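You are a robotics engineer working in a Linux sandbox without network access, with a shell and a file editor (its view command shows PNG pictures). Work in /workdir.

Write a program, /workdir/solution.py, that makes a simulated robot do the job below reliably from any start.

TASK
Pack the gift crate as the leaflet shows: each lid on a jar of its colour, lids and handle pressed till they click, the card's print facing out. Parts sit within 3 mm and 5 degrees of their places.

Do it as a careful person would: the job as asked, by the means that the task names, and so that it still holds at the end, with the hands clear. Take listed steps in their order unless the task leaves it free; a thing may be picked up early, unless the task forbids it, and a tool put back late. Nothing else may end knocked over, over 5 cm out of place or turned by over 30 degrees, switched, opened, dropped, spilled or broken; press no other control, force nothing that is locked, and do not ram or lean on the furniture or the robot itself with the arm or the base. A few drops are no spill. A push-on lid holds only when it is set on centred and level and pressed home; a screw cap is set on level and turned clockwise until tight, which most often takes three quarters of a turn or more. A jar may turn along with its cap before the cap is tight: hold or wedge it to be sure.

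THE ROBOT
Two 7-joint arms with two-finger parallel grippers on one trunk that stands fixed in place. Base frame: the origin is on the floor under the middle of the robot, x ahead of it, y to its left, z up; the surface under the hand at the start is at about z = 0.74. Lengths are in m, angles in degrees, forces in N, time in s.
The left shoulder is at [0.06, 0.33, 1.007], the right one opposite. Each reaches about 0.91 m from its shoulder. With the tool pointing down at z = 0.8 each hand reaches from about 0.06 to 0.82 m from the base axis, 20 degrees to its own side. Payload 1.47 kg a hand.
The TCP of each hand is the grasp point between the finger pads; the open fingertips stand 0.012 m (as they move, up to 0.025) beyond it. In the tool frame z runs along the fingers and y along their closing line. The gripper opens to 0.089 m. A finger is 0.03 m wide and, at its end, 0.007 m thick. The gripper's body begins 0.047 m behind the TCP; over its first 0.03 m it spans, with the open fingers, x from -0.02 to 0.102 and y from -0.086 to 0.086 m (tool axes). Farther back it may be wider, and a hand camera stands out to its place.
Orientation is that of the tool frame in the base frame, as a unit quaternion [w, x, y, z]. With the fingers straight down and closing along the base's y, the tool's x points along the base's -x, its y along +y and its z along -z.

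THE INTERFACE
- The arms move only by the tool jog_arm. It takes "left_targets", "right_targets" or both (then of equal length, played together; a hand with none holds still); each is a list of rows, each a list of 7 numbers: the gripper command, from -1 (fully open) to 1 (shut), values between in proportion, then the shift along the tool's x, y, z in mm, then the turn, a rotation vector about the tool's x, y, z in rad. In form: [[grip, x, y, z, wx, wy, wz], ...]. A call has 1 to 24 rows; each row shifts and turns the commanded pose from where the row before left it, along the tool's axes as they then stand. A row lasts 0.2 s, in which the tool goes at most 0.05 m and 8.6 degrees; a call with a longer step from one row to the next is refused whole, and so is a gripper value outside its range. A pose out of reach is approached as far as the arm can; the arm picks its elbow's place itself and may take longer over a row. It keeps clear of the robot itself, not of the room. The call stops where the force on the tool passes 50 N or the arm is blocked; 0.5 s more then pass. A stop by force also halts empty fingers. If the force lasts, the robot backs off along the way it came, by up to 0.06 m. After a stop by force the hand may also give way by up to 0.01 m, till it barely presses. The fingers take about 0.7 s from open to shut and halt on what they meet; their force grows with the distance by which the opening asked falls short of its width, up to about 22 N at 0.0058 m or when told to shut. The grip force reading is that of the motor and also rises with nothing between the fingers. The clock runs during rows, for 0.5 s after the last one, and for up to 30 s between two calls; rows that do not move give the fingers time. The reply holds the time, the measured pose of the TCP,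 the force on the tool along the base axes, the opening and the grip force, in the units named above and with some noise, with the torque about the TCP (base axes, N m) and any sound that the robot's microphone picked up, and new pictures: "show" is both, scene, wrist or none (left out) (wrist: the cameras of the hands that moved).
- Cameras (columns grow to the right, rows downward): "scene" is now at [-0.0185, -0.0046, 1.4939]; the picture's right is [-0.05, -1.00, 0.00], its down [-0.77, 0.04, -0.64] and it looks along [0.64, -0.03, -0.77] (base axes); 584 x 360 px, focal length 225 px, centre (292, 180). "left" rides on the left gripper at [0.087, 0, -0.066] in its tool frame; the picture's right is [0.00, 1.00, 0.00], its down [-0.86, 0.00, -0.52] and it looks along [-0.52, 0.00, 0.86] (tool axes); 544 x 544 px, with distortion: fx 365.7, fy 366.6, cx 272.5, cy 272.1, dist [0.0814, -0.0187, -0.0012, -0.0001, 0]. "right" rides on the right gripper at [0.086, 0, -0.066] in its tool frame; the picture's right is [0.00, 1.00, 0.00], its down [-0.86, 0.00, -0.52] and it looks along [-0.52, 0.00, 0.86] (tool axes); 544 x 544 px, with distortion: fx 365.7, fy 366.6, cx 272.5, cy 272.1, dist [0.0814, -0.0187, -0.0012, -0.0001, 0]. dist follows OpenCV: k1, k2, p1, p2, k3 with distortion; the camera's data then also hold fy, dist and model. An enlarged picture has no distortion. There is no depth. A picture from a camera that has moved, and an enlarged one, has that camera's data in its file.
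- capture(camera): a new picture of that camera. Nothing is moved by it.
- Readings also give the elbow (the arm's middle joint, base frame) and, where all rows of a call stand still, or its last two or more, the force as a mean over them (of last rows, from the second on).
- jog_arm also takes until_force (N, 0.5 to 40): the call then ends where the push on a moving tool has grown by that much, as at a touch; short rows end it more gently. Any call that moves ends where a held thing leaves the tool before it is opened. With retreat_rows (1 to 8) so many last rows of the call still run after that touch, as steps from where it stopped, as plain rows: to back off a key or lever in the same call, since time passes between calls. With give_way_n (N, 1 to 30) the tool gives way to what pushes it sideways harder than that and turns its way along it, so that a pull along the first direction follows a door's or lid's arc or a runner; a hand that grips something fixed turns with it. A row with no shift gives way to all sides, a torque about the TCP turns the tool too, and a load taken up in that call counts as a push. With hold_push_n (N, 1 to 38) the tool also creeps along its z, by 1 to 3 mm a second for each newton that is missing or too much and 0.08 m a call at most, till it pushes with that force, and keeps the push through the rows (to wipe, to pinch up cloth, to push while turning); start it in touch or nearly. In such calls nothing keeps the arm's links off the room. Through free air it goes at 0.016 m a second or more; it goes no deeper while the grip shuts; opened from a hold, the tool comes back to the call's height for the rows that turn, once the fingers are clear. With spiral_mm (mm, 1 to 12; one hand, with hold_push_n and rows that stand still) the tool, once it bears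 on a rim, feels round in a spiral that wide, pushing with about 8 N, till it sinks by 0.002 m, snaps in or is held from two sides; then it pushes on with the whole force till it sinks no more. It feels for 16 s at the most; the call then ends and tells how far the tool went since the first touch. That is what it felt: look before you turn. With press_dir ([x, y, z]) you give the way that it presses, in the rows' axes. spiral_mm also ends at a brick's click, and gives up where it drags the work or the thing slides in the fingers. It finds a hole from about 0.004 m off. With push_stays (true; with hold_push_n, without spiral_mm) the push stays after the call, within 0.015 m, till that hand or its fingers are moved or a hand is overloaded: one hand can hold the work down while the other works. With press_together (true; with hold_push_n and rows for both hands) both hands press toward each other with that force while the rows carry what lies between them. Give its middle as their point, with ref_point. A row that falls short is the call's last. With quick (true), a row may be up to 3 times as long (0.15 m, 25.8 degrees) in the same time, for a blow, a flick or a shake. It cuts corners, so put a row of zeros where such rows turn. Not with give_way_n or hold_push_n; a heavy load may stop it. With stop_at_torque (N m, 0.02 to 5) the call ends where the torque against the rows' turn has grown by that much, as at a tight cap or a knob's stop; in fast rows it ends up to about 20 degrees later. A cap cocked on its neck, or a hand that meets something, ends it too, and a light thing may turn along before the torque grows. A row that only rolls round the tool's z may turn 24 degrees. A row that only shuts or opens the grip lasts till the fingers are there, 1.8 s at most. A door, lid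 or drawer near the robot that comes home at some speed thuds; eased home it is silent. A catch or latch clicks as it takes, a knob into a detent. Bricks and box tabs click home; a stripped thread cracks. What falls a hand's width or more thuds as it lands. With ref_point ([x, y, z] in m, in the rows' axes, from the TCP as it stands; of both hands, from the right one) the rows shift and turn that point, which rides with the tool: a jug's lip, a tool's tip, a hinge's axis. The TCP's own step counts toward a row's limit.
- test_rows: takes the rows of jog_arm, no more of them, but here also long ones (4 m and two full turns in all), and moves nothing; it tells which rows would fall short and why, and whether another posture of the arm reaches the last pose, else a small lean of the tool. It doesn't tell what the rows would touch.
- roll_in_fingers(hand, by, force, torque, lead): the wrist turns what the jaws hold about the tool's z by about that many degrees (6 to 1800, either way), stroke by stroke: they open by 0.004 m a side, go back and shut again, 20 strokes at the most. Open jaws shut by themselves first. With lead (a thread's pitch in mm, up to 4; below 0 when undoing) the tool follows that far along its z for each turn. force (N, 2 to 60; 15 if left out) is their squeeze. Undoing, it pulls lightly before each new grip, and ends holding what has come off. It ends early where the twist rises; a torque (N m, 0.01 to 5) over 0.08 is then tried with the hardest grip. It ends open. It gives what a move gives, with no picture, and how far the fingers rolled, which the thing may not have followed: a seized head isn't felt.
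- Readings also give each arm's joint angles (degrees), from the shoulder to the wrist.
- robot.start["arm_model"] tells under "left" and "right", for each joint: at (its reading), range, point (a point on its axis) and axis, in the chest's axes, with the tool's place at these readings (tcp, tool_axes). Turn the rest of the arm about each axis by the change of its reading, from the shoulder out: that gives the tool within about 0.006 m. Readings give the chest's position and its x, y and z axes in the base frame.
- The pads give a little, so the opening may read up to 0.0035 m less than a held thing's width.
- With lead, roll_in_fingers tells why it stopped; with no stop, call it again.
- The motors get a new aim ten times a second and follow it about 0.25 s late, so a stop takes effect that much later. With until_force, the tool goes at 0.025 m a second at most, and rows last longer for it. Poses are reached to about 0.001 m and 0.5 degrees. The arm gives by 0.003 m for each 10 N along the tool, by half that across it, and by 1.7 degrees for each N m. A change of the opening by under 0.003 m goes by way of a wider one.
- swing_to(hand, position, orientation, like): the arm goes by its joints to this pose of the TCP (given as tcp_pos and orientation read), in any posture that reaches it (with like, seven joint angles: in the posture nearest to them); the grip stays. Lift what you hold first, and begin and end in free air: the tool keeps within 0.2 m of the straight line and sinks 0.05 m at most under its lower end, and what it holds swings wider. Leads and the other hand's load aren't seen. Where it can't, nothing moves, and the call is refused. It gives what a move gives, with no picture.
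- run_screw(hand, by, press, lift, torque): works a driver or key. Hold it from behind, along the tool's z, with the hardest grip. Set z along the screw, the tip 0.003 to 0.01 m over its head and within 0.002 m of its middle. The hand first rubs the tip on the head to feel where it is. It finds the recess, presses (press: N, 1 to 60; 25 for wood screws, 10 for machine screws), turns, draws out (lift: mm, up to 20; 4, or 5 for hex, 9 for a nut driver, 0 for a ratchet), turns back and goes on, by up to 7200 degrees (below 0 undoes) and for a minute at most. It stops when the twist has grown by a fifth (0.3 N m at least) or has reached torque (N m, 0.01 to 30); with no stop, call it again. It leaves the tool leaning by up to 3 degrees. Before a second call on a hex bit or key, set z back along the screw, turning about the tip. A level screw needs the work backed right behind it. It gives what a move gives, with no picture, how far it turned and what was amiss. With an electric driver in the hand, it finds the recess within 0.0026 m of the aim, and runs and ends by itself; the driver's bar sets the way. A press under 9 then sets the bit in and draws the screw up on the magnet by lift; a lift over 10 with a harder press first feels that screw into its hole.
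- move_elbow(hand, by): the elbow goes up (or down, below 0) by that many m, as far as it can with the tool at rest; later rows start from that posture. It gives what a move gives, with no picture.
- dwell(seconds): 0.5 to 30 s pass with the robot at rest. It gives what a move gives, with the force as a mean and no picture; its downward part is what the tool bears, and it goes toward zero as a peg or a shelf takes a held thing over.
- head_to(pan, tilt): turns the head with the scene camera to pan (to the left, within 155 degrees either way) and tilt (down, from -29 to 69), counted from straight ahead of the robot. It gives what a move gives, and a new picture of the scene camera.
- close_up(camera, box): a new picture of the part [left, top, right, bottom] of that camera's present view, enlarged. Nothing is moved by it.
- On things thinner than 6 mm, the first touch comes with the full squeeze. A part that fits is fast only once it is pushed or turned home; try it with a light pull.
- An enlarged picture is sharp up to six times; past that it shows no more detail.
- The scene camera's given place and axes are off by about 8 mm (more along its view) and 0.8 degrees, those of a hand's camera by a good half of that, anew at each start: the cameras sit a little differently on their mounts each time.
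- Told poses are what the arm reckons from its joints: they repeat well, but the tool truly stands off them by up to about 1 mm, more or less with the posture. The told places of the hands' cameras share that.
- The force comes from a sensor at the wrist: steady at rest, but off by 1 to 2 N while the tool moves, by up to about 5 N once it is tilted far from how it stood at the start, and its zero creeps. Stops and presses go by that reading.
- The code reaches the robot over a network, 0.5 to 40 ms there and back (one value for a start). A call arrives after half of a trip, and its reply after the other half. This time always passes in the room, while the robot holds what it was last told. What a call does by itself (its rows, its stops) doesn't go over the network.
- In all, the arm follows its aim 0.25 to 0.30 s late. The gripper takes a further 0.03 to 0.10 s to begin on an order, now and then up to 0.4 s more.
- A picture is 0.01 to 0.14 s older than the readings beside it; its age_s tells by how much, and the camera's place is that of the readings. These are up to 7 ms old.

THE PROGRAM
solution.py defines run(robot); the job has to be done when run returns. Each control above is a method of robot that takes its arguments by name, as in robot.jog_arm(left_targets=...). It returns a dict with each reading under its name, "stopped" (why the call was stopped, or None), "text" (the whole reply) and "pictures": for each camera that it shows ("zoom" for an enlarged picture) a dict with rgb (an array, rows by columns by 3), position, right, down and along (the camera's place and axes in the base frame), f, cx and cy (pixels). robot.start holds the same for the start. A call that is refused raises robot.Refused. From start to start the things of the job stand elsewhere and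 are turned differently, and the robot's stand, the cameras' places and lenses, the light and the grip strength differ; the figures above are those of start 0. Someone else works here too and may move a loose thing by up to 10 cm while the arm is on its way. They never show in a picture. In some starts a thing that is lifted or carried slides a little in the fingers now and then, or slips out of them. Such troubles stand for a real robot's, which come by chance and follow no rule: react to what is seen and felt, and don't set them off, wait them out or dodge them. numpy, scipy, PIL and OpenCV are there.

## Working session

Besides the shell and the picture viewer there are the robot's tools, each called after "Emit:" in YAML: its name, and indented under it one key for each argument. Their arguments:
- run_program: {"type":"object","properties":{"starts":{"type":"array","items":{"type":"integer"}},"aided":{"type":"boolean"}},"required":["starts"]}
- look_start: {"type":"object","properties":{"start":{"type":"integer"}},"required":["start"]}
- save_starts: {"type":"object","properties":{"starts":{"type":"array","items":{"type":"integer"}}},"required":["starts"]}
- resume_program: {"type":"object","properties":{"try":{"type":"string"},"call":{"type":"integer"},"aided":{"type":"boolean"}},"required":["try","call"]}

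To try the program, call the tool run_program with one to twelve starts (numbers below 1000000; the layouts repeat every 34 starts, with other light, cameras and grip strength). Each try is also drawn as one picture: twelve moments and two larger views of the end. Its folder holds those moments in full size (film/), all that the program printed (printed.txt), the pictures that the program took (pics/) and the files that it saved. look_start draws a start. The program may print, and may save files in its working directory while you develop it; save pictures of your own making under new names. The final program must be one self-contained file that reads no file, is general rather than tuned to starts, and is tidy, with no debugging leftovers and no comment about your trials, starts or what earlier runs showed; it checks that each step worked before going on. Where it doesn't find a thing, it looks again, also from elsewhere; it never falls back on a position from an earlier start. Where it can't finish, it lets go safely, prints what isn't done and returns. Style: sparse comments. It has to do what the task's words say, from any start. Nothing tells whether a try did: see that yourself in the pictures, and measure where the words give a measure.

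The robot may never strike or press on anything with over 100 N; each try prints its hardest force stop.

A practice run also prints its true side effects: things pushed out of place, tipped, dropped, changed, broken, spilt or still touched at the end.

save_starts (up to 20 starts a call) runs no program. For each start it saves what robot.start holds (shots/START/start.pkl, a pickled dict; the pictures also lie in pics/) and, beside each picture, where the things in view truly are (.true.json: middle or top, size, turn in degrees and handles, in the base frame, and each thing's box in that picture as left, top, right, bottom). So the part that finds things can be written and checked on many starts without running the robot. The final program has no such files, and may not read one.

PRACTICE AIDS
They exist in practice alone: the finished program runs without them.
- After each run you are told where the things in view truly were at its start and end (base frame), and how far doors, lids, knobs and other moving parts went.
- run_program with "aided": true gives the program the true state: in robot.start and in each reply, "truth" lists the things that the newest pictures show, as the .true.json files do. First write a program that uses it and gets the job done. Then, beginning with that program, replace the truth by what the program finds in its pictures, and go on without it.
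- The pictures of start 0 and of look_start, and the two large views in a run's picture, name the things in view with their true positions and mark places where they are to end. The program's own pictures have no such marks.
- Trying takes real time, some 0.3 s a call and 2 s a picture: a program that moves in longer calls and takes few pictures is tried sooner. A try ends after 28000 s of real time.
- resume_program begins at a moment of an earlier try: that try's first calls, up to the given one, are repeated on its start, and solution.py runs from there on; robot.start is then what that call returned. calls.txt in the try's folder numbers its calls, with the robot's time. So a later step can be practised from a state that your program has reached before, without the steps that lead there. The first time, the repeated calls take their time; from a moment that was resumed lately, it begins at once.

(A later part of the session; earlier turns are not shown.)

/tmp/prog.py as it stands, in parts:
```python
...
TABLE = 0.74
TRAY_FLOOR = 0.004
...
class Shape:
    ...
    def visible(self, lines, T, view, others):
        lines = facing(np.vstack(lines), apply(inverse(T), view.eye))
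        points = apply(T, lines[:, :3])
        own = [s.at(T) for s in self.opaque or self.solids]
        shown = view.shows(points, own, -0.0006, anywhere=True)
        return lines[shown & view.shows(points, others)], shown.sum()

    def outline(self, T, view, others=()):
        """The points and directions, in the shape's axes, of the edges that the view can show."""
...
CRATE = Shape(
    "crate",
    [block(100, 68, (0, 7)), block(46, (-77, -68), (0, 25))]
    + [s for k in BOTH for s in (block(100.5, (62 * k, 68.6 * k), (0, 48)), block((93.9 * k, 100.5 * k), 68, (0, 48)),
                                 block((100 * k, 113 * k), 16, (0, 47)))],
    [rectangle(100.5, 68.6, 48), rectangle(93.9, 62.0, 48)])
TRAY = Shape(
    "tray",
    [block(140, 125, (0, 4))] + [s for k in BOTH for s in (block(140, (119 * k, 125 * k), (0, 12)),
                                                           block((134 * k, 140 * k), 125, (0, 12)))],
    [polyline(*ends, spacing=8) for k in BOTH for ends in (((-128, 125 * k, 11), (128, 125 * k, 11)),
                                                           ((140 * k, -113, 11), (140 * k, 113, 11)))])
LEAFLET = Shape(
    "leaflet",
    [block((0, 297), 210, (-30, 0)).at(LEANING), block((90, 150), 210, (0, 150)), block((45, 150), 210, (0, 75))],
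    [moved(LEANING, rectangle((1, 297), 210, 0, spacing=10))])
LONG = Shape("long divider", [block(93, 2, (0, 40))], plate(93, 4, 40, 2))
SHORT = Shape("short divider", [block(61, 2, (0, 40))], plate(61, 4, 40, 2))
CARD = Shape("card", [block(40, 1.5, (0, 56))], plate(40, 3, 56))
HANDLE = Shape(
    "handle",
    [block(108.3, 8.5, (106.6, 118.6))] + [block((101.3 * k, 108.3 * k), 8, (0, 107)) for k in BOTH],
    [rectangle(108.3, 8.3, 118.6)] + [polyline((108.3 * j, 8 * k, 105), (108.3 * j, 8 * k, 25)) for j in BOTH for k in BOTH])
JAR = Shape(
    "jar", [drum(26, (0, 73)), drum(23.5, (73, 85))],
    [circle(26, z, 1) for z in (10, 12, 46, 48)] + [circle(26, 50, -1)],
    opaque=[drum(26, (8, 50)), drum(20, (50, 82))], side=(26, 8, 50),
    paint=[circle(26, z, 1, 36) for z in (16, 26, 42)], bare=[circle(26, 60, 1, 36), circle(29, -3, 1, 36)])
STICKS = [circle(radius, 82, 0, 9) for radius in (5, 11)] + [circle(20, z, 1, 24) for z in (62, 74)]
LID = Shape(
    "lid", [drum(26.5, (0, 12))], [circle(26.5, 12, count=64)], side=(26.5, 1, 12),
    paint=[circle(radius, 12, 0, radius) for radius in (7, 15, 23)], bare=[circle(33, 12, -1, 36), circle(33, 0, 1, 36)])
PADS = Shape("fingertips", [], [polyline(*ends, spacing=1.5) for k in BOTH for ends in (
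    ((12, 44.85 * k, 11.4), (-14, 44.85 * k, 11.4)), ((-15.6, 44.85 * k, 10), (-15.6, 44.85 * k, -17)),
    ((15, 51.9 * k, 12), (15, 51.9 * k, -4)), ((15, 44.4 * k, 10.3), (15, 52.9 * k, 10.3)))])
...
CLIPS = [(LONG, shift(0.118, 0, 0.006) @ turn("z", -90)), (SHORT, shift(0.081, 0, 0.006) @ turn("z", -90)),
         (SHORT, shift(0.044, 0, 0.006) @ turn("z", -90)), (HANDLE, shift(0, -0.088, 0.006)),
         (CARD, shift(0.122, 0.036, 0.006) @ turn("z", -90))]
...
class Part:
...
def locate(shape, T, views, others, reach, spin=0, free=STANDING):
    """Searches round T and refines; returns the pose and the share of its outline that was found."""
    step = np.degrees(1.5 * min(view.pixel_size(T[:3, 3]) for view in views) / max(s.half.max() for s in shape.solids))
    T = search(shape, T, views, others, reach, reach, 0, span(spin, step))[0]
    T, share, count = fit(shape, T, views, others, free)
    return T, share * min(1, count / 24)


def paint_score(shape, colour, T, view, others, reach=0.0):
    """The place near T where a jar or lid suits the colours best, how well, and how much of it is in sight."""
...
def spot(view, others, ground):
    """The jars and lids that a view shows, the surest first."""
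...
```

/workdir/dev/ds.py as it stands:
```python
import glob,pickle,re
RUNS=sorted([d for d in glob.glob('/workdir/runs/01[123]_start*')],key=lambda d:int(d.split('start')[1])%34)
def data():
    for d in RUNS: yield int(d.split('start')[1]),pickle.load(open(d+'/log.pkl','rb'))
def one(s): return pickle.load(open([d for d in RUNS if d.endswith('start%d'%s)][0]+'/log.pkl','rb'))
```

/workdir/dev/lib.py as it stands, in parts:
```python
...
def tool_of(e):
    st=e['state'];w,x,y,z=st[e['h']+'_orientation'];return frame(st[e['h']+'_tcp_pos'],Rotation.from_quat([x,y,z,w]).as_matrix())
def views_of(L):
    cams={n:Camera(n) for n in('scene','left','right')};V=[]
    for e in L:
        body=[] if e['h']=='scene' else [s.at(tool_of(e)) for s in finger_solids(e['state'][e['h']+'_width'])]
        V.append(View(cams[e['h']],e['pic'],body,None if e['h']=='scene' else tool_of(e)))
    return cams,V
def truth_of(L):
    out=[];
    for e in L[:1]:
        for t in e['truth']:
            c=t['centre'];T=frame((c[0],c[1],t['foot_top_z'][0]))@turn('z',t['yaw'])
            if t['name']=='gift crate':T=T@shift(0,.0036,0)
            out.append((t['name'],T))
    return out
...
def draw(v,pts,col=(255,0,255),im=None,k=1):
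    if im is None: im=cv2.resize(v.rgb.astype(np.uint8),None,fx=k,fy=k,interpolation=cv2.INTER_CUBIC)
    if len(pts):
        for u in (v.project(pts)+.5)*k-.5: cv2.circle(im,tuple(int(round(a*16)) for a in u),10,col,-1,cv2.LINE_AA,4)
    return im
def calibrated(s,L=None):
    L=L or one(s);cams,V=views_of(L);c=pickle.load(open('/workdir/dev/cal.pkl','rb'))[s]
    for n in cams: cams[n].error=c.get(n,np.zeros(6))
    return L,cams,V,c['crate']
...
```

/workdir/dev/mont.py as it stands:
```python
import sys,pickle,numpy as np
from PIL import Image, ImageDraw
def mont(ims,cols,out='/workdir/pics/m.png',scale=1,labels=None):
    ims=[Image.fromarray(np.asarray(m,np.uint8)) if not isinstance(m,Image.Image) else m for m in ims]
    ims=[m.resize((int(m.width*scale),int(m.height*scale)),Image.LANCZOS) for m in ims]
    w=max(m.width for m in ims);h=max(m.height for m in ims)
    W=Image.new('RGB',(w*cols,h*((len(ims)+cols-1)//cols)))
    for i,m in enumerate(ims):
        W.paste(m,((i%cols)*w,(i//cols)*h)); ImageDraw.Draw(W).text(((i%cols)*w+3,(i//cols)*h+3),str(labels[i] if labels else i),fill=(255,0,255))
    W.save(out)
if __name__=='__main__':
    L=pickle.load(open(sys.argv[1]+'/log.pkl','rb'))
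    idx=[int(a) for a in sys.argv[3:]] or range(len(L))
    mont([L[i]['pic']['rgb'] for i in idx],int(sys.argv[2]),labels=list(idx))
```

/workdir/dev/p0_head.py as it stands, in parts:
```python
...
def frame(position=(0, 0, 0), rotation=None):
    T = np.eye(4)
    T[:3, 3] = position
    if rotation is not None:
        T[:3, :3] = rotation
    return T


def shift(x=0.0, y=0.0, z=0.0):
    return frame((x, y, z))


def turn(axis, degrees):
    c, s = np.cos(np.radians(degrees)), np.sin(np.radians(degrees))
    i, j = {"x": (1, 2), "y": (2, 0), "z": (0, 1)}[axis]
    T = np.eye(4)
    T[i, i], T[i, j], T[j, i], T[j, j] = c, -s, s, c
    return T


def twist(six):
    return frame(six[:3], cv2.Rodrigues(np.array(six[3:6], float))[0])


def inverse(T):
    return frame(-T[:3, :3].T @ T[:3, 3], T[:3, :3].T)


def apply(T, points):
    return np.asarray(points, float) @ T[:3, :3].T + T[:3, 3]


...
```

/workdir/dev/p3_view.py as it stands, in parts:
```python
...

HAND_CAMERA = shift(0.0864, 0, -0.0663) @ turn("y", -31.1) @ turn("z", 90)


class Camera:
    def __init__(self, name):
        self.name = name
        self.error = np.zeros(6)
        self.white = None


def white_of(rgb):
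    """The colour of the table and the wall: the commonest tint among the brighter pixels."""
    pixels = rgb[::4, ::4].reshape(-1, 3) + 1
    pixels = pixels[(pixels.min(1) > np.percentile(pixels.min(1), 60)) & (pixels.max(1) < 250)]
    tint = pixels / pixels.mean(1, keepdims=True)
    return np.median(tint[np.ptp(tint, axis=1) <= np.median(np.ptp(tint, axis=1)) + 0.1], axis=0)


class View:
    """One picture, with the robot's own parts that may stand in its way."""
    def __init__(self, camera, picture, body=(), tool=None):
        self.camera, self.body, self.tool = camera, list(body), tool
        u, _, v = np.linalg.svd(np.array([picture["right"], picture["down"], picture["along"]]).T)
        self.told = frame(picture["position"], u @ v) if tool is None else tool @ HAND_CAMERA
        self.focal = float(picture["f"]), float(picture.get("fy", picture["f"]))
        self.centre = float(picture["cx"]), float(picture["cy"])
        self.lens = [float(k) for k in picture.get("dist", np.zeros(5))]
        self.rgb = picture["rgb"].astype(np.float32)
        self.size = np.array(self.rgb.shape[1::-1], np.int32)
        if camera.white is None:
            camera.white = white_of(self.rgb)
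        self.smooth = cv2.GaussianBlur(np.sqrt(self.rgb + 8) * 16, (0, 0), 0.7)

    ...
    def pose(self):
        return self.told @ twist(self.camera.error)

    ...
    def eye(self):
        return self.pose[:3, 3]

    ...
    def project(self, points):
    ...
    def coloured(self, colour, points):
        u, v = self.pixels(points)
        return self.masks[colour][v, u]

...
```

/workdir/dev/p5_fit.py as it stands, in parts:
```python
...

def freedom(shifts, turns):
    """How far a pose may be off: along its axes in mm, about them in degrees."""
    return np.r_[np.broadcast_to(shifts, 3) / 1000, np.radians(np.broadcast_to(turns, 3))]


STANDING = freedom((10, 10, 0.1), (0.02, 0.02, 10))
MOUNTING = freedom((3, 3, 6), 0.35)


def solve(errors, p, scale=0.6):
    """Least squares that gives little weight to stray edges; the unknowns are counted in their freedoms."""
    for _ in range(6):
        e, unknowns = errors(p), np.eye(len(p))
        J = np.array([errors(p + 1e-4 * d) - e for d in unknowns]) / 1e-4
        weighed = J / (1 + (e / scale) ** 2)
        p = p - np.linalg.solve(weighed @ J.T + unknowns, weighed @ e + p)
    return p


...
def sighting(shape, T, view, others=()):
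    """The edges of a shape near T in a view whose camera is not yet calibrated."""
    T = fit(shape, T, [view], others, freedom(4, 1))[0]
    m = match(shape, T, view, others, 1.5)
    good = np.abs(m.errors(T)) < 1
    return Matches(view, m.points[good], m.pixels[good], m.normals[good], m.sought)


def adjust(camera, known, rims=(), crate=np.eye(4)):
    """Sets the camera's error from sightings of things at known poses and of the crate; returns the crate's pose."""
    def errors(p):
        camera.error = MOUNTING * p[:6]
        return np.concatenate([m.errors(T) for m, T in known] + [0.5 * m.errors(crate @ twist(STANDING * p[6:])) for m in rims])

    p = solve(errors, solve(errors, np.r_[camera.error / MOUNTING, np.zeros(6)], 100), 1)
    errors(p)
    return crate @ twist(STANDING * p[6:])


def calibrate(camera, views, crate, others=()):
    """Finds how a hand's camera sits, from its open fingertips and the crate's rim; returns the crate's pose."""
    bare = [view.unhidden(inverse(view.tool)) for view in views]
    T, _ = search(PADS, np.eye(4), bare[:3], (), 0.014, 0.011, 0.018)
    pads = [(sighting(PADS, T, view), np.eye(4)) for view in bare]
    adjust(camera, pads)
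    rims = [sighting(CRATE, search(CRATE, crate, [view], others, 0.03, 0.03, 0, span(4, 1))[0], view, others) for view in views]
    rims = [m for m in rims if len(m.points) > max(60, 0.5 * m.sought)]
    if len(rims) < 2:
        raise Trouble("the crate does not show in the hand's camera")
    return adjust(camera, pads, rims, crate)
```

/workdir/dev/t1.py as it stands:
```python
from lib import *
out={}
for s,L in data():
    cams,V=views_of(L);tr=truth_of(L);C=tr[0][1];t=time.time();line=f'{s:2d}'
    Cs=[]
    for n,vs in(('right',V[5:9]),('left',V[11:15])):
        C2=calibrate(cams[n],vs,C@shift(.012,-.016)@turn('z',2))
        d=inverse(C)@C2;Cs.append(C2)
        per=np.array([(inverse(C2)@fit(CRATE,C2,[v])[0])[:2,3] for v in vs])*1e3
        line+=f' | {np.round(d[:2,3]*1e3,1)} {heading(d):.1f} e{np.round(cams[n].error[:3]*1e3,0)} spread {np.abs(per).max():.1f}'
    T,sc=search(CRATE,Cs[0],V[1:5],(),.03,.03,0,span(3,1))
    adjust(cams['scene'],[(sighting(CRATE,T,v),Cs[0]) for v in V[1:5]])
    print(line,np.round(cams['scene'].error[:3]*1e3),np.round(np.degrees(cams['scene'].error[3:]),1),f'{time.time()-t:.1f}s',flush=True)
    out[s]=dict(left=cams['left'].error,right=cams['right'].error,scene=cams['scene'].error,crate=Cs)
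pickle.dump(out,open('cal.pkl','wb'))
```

```bash
cd /workdir/dev; python3 - <<'E'
s=open('p5_fit.py').read()
a=s.index('def adjust');b=s.index('def calibrate')
s=s[:a]+'''def adjust(camera, pads, rims=(), crate=np.eye(4), free=STANDING):
    """Sets the camera's error from sightings of the fingertips and of the crate; returns the crate's pose."""
    def errors(p):
        camera.error = camera.play * p[:6]
        return np.concatenate([m.errors(np.eye(4)) for m in pads] + [0.4 * m.errors(crate @ twist(free * p[6:])) for m in rims])

    p = solve(errors, solve(errors, np.r_[camera.error / camera.play, np.zeros(6)], 100), 1)
    errors(p)
    return crate @ twist(free * p[6:])


'''+s[b:]
s=s.replace("pads = [(sighting(PADS, T, view), np.eye(4)) for view in bare]","pads = [sighting(PADS, T, view) for view in bare]")
a=s.index('def freedom');b=s.index('def solve')
s=s[:a]+s[b:]
open('p5_fit.py','w').write(s)
s=open('p0_head.py').read()
s+='''

def freedom(shifts, turns):
    """How far a pose may be off: along its axes in mm, about them in degrees."""
    return np.r_[np.broadcast_to(shifts, 3) / 1000, np.radians(np.broadcast_to(turns, 3))]


STANDING = freedom((10, 10, 0.1), (0.02, 0.02, 10))
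'''
open('p0_head.py','w').write(s)
s=open('p3_view.py').read()
a=s.index('HAND_CAMERA =');b=s.index('def white_of')
s=s[:a]+'''class Camera:
    """mount is its told pose in the tool's axes; error is how it truly sits from there."""

    def __init__(self, name, mount=None):
        self.name, self.mount = name, mount
        self.play = freedom((4, 4, 8), 0.5) if mount is None else freedom((3, 3, 6), 0.35)
        self.error = np.zeros(6)
        self.white = None


def told_pose(picture):
    u, _, v = np.linalg.svd(np.array([picture["right"], picture["down"], picture["along"]]).T)
    return frame(picture["position"], u @ v)


'''+s[b:]
s=s.replace('''        u, _, v = np.linalg.svd(np.array([picture["right"], picture["down"], picture["along"]]).T)
        self.told = frame(picture["position"], u @ v) if tool is None else tool @ HAND_CAMERA
''','''        self.told = told_pose(picture) if tool is None else tool @ camera.mount
''')
open('p3_view.py','w').write(s)
s=open('lib.py').read()
s=s.replace("cams={n:Camera(n) for n in('scene','left','right')}","cams={'scene':Camera('scene'),'right':Camera('right',inverse(tool_of(L[5]))@told_pose(L[5]['pic'])),'left':Camera('left',inverse(tool_of(L[11]))@told_pose(L[11]['pic']))}")
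s+='''
def true_parts(L):
    P=[]
    for n,T in truth_of(L):
        sh={'gift crate':CRATE,'long divider':LONG,'short divider':SHORT,'gift card':CARD}.get(n) or (JAR if 'jar' in n else LID)
        if sh is SHORT:T=T@turn('z',-90)
        P.append(Part(sh,T,{'chilli':'red','celery':'green','cheese':'yellow'}.get(n.split()[0],n.split()[0]) if sh in(JAR,LID) else ''))
    card=[p for p in P if p.shape is CARD][0];t2=card.pose@inverse(CLIPS[4][1]);t1=P[1].pose@inverse(CLIPS[0][1])
    return P+[Part(HANDLE,t2@CLIPS[3][1]),Part(TRAY,t1),Part(TRAY,t2),Part(LEAFLET,shift(round(t2[0,3]/.05-.2)*.05+.01+.177,round((t2[1,3]+.04)/.05)*.05-.04+.28,TABLE))]
def ground_of(P):
    def ground(T):
        T=T.copy();T[2,3]=TABLE+TRAY_FLOOR*any((np.abs(apply(inverse(p.pose),T[:3,3])[:2])<(.14,.125)).all() for p in P if p.shape is TRAY);return T
    return ground
'''
open('lib.py','w').write(s)
s=open('t1.py').read().replace("adjust(cams['scene'],[(sighting(CRATE,T,v),Cs[0]) for v in V[1:5]])","adjust(cams['scene'],[],[sighting(CRATE,T,v) for v in V[1:5]],Cs[0],np.zeros(6))")
open('t1.py','w').write(s)
E
python3 t1.py > /tmp/t1.txt &
cat > t6.py <<'E'
from lib import *
res={}
for s in [int(a) for a in sys.argv[1:]] or [int(d.split('start')[1]) for d in RUNS]:
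    L,cams,V,C=calibrated(s);P=true_parts(L);t=time.time();R=[p for p in P if p.shape in(JAR,LID)];others=[x for p in P if p not in R and p.shape is not TRAY for x in p.solids]
    rows=[]
    for i,v in enumerate(V):
        if i==0: continue
        F=spot(v,others,ground_of(P));hit=set()
        for f in F:
            p=min(R,key=lambda p:np.linalg.norm(p.pose[:2,3]-f.pose[:2,3]));d=(f.pose-p.pose)[:2,3]*1e3
            ok=np.linalg.norm(d)<25 and p.shape is f.shape and p.colour==f.colour
            if ok:hit.add(p)
            rows.append(('hit' if ok else 'extra',i,str(f),f.pose[:2,3],d,f.quality))
        for p in R:
            if p not in hit:
                _,sc,ins=paint_score(p.shape,p.colour,p.pose,v,others+[x for q in R if q is not p for x in q.solids],.004)
                if ins>.5: rows.append(('miss',i,str(p),p.pose[:2,3],(sc,ins),0))
    res[s]=rows;ex=[r for r in rows if r[0]=='extra']
    cnt={c:sum(r[2]==c for r in ex) for c in set(r[2] for r in ex)}
    odd=[r for r in ex if r[2]!=max(cnt,key=cnt.get) or np.linalg.norm(r[3]-np.median([e[3] for e in ex if e[2]==r[2]],0))>.03]
    print(s,'hits',sum(r[0]=='hit' for r in rows),'unlisted',len(ex)-len(odd),f'{time.time()-t:.0f}s','FP',[(r[1],r[2],r[3].round(2).tolist(),round(float(r[5]),2)) for r in odd],'MISS',[(r[1],r[2],np.round(r[4],1).tolist()) for r in rows if r[0]=='miss'],flush=True)
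pickle.dump(res,open(f'/tmp/t6_{sys.argv[1] if sys.argv[1:] else 0}.pkl','wb'))
E
wait; cut -d'|' -f3 /tmp/t1.txt | head -20 | awk '{printf "%s; ", $0} END{print ""}' | sed 's/e\[[^]]*\]//g' | cut -c1-1800; python3 t6.py 0 1 2 & python3 t6.py 3 4 5 ; wait
```

```text
 [-0.6 -0.6] 0.1  spread 0.2 [-3. -7. -8.] [ 0.2 -0.5  0.5] 5.8s;  [-0.3  0.7] 0.4  spread 0.2 [ 1. -3. 17.] [ 0.4 -0.4 -0.1] 5.9s;  [0.2 0.6] -0.4  spread 0.5 [-1.  1. -7.] [-0.  -0.4  0. ] 6.5s;  [-1.   0.4] 0.0  spread 0.3 [ 1. -6.  7.] [0.2 0.2 0. ] 6.3s;  [-0.5  1.3] 0.3  spread 0.3 [-6.  0. -4.] [-0.4 -1.1  0. ] 6.3s;  [-0.1  0.8] -0.2  spread 0.3 [ 1.  3. -4.] [0.4 0.3 0.3] 7.1s;  [-0.   0.2] 0.0  spread 0.2 [-1. -1. -1.] [ 0.4 -0.1 -0.4] 6.6s;  [ 0.1 -0.1] -0.4  spread 0.5 [-1. -1. 14.] [-0.2  0.1 -0.4] 7.0s;  [-0.8  0.3] 0.0  spread 0.7 [ 2.  0. 10.] [0.1 0.2 0.2] 6.4s;  [ 0.3 -0.3] -0.4  spread 0.1 [ 2.  1. -9.] [-0.5  0.6  0.4] 5.8s;  [-0.4 -0.9] -0.4  spread 0.4 [4. 0. 2.] [ 0.3  0.1 -1.2] 5.7s;  [-0.1  0.9] 0.1  spread 0.2 [ -1.  -3. -10.] [-0.1 -0.6 -0.2] 5.8s;  [1.  1.8] -0.5  spread 0.4 [ 3. -7. 11.] [0.2 0.4 0. ] 6.2s;  [0.1 0.5] 0.0  spread 0.5 [ 2. -6. 18.] [0.1 0.5 0.8] 6.3s;  [-1.2  2.1] 0.3  spread 1.3 [-2. -1. -8.] [ 0.1 -0.2  0.3] 6.1s;  [0.5 1.2] -0.3  spread 0.5 [ 0. -3.  1.] [-0.1  0.1 -0.4] 6.5s;  [0.6 0.4] -0.5  spread 0.3 [  0. -11.  19.] [ 0.2 -0.1 -0. ] 6.3s;  [ 0.1 -0.2] -0.2  spread 1.4 [-2. -5. -0.] [-0.2 -0.3  0. ] 6.0s;  [-0.2  0. ] 0.4  spread 0.3 [ 2. -5. 10.] [-0.1  0.4  0.5] 6.1s;  [0.4 0.2] 0.1  spread 0.3 [ -3.   5. -21.] [-1.  -0.7  0. ] 6.6s; 
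0 hits 63 unlisted 13 27s FP [(2, 'yellow lid', [0.63, -0.15], 0.41), (2, 'green lid', [0.56, 0.57], 0.37), (6, 'red lid', [0.43, -0.11], 0.64), (8, 'green lid', [0.51, 0.3], 0.81), (9, 'red lid', [0.19, -0.52], 0.48), (9, 'red lid', [0.19, -0.62], 0.3), (11, 'yellow lid', [0.41, 0.14], 0.66), (15, 'green lid', [0.51, 0.3], 0.65)] MISS [(1, 'red jar', [0.2, 1.0]), (2, 'red jar', [0.2, 1.0]), (6, 'red jar', [0.5, 0.6]), (8, 'green jar', [0.5, 0.6]), (11, 'yellow jar', [1.0, 1.0]), (13, 'red jar', [0.2, 1.0]), (14, 'green jar', [1.0, 0.7]), (15, 'green jar', [0.5, 1.0]), (16, 'green lid', [0.1, 0.6])]
3 hits 72 unlisted 3 31s FP [(1, 'yellow lid', [0.64, -0.53], 0.94), (2, 'red lid', [0.84, 0.6], 0.47), (2, 'green lid', [0.56, 0.57], 0.33), (3, 'yellow lid', [0.64, -0.53], 1.0), (4, 'red lid', [0.84, 0.59], 0.46), (8, 'yellow lid', [0.53, 0.26], 0.34), (9, 'red lid', [0.19, -0.48], 0.38), (9, 'red lid', [0.2, -0.58], 0.31), (10, 'yellow lid', [0.64, -0.53], 0.99), (11, 'red lid', [0.37, 0.11], 0.61), (13, 'green lid', [0.6, 0.15], 0.59)] MISS [(7, 'red jar', [0.5, 0.7]), (11, 'red jar', [0.5, 1.0]), (13, 'red jar', [0.5, 0.8]), (13, 'green jar', [0.5, 0.8])]
1 hits 59 unlisted 7 26s FP [(1, 'red lid', [0.21, -0.35], 0.3), (2, 'red lid', [0.21, 0.09], 0.48), (2, 'red lid', [0.21, -0.11], 0.45), (2, 'red lid', [0.21, 0.05], 0.38), (3, 'yellow lid', [0.68, -0.27], 0.48), (4, 'red lid', [0.9, 0.48], 0.48), (6, 'yellow jar', [0.47, -0.23], 0.31), (8, 'yellow lid', [0.61, 0.19], 0.61), (8, 'green lid', [0.43, 0.13], 0.53), (8, 'yellow lid', [0.46, 0.24], 0.41), (9, 'red lid', [0.23, -0.46], 0.37), (11, 'red lid', [0.46, -0.03], 0.83), (13, 'yellow lid', [0.69, -0.28], 0.51), (14, 'green lid', [0.57, 0.48], 0.61), (14, 'green lid', [0.43, 0.13], 0.51), (15, 'green lid', [0.24, 0.43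], 0.41), (16, 'yellow lid', [0.46, 0.24], 0.64), (16, 'green lid', [0.44, 0.13], 0.44)] MISS [(8, 'green jar', [0.5, 1.0]), (8, 'yellow jar', [0.5, 1.0]), (9, 'red jar', [0.5, 0.6]), (11, 'red jar', [0.5, 0.6]), (16, 'green jar', [0.4, 0.8]), (16, 'yellow jar', [0.5, 1.0])]
4 hits 68 unlisted 4 27s FP [(5, 'yellow lid', [0.42, 0.1], 0.64), (7, 'green lid', [0.61, 0.24], 0.76), (7, 'yellow lid', [0.52, 0.29], 0.68), (8, 'green lid', [0.61, 0.24], 0.61), (8, 'red lid', [0.45, -0.06], 0.55), (8, 'green lid', [0.41, 0.34], 0.5), (9, 'red lid', [0.19, -0.59], 0.35), (9, 'red lid', [0.19, -0.54], 0.35), (9, 'red lid', [0.2, -0.48], 0.32), (9, 'red lid', [0.2, -0.69], 0.31), (12, 'yellow lid', [0.42, 0.1], 0.67), (15, 'red lid', [0.6, 0.37], 0.81), (15, 'green lid', [0.41, 0.34], 0.59)] MISS [(5, 'yellow jar', [1.0, 0.8]), (7, 'red jar', [0.3, 1.0]), (7, 'green jar', [0.5, 0.7]), (8, 'red jar', [0.5, 0.8]), (8, 'green jar', [0.5, 1.0]), (12, 'yellow jar', [0.5, 0.7]), (13, 'red jar', [0.1, 1.0]), (15, 'red jar', [0.5, 0.6])]
2 hits 55 unlisted 7 26s FP [(1, 'red lid', [0.21, -0.33], 0.3), (2, 'green lid', [0.76, -0.02], 1.0), (2, 'red lid', [0.21, 0.21], 0.37), (2, 'red lid', [0.21, 0.07], 0.36), (4, 'red lid', [0.9, 0.53], 0.42), (5, 'red lid', [0.45, 0.05], 0.69), (8, 'red lid', [0.37, 0.23], 0.96), (8, 'green lid', [0.59, 0.28], 0.35), (9, 'red lid', [0.24, -0.46], 0.36), (12, 'yellow lid', [0.84, 0.23], 0.51)] MISS [(2, 'green jar', [0.5, 0.6]), (10, 'green lid', [0.4, 1.0])]
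5 hits 60 unlisted 1 28s FP [(1, 'yellow lid', [0.57, -0.29], 1.0), (1, 'red lid', [0.21, -0.33], 0.47), (1, 'red lid', [0.21, -0.27], 0.37), (2, 'red lid', [0.21, 0.12], 0.49), (2, 'red lid', [0.21, 0.17], 0.51), (2, 'red lid', [0.21, 0.06], 0.43), (2, 'red lid', [0.21, -0.13], 0.34), (2, 'green lid', [0.55, 0.6], 0.3), (2, 'green lid', [0.61, 0.61], 0.47), (3, 'yellow lid', [0.57, -0.29], 0.99), (5, 'yellow lid', [0.57, -0.29], 0.97), (6, 'yellow lid', [0.57, -0.29], 0.97), (6, 'red lid', [0.73, -0.01], 0.56), (8, 'red lid', [0.38, 0.23], 0.51), (9, 'yellow lid', [0.57, -0.29], 1.0), (9, 'red lid', [0.24, -0.46], 0.37), (12, 'green lid', [0.47, 0.25], 0.67)] MISS [(6, 'red jar', [1.0, 0.8]), (8, 'red jar', [0.6, 1.0])]
```

```bash
cd /workdir/dev; cat > t2.py <<'E'
from lib import *
ims=[];lab=[]
for s,i,xy in((0,6,(.43,-.11)),(0,8,(.51,.3)),(0,11,(.41,.14)),(0,15,(.51,.3)),(0,1,(.43,-.11)),(2,2,(.76,-.02)),(2,8,(.37,.23)),(1,11,(.46,-.03)),(4,15,(.6,.37)),(4,7,(.61,.24))):
    L,cams,V,C=calibrated(s);P=true_parts(L);v=V[i];p=min(P[4:],key=lambda p:np.linalg.norm(p.pose[:2,3]-xy))
    others=[x for q in P if q is not p and q.shape is not TRAY for x in q.solids]
    im=draw(v,apply(p.pose,JAR.outline(p.pose,v,others)[0]),k=3);sh=[]
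    for lines,col,nm in((JAR.paint,(0,255,255),p.colour),(JAR.bare,(0,0,255),p.colour),(STICKS,(255,255,255),'sticks')):
        q=apply(p.pose,JAR.visible(lines,p.pose,v,others)[0][:,:3]);im=draw(v,q,col,im,3);sh.append(f'{v.coloured(nm,q).mean():.2f}/{len(q)}' if len(q) else '-')
    c=(v.project(apply(p.pose,[[0,0,.04]]))[0]*3).astype(int);im=cv2.copyMakeBorder(im,200,200,200,200,0)
    ims.append(im[c[1]+20:c[1]+380,c[0]+20:c[0]+380]);lab.append(f'{s},{i} {sh} e{locate(JAR,p.pose,[v],others,.006)[1]:.2f}')
mont(ims,5,labels=lab);print('\n'.join(lab))
E
python3 t2.py
```

```text
0,6 ['1.00/25', '0.00/11', '-'] e0.94
0,8 ['1.00/28', '0.00/16', '-'] e0.92
0,11 ['0.93/45', '0.00/30', '0.80/10'] e0.70
0,15 ['0.93/42', '0.00/14', '-'] e0.68
0,1 ['0.17/42', '0.00/28', '0.74/38'] e0.86
2,2 ['0.97/29', '0.00/3', '-'] e1.00
2,8 ['1.00/21', '0.00/11', '-'] e0.92
1,11 ['1.00/25', '0.00/15', '-'] e0.66
4,15 ['1.00/29', '0.00/17', '-'] e0.82
4,7 ['1.00/29', '0.00/14', '-'] e0.70
```

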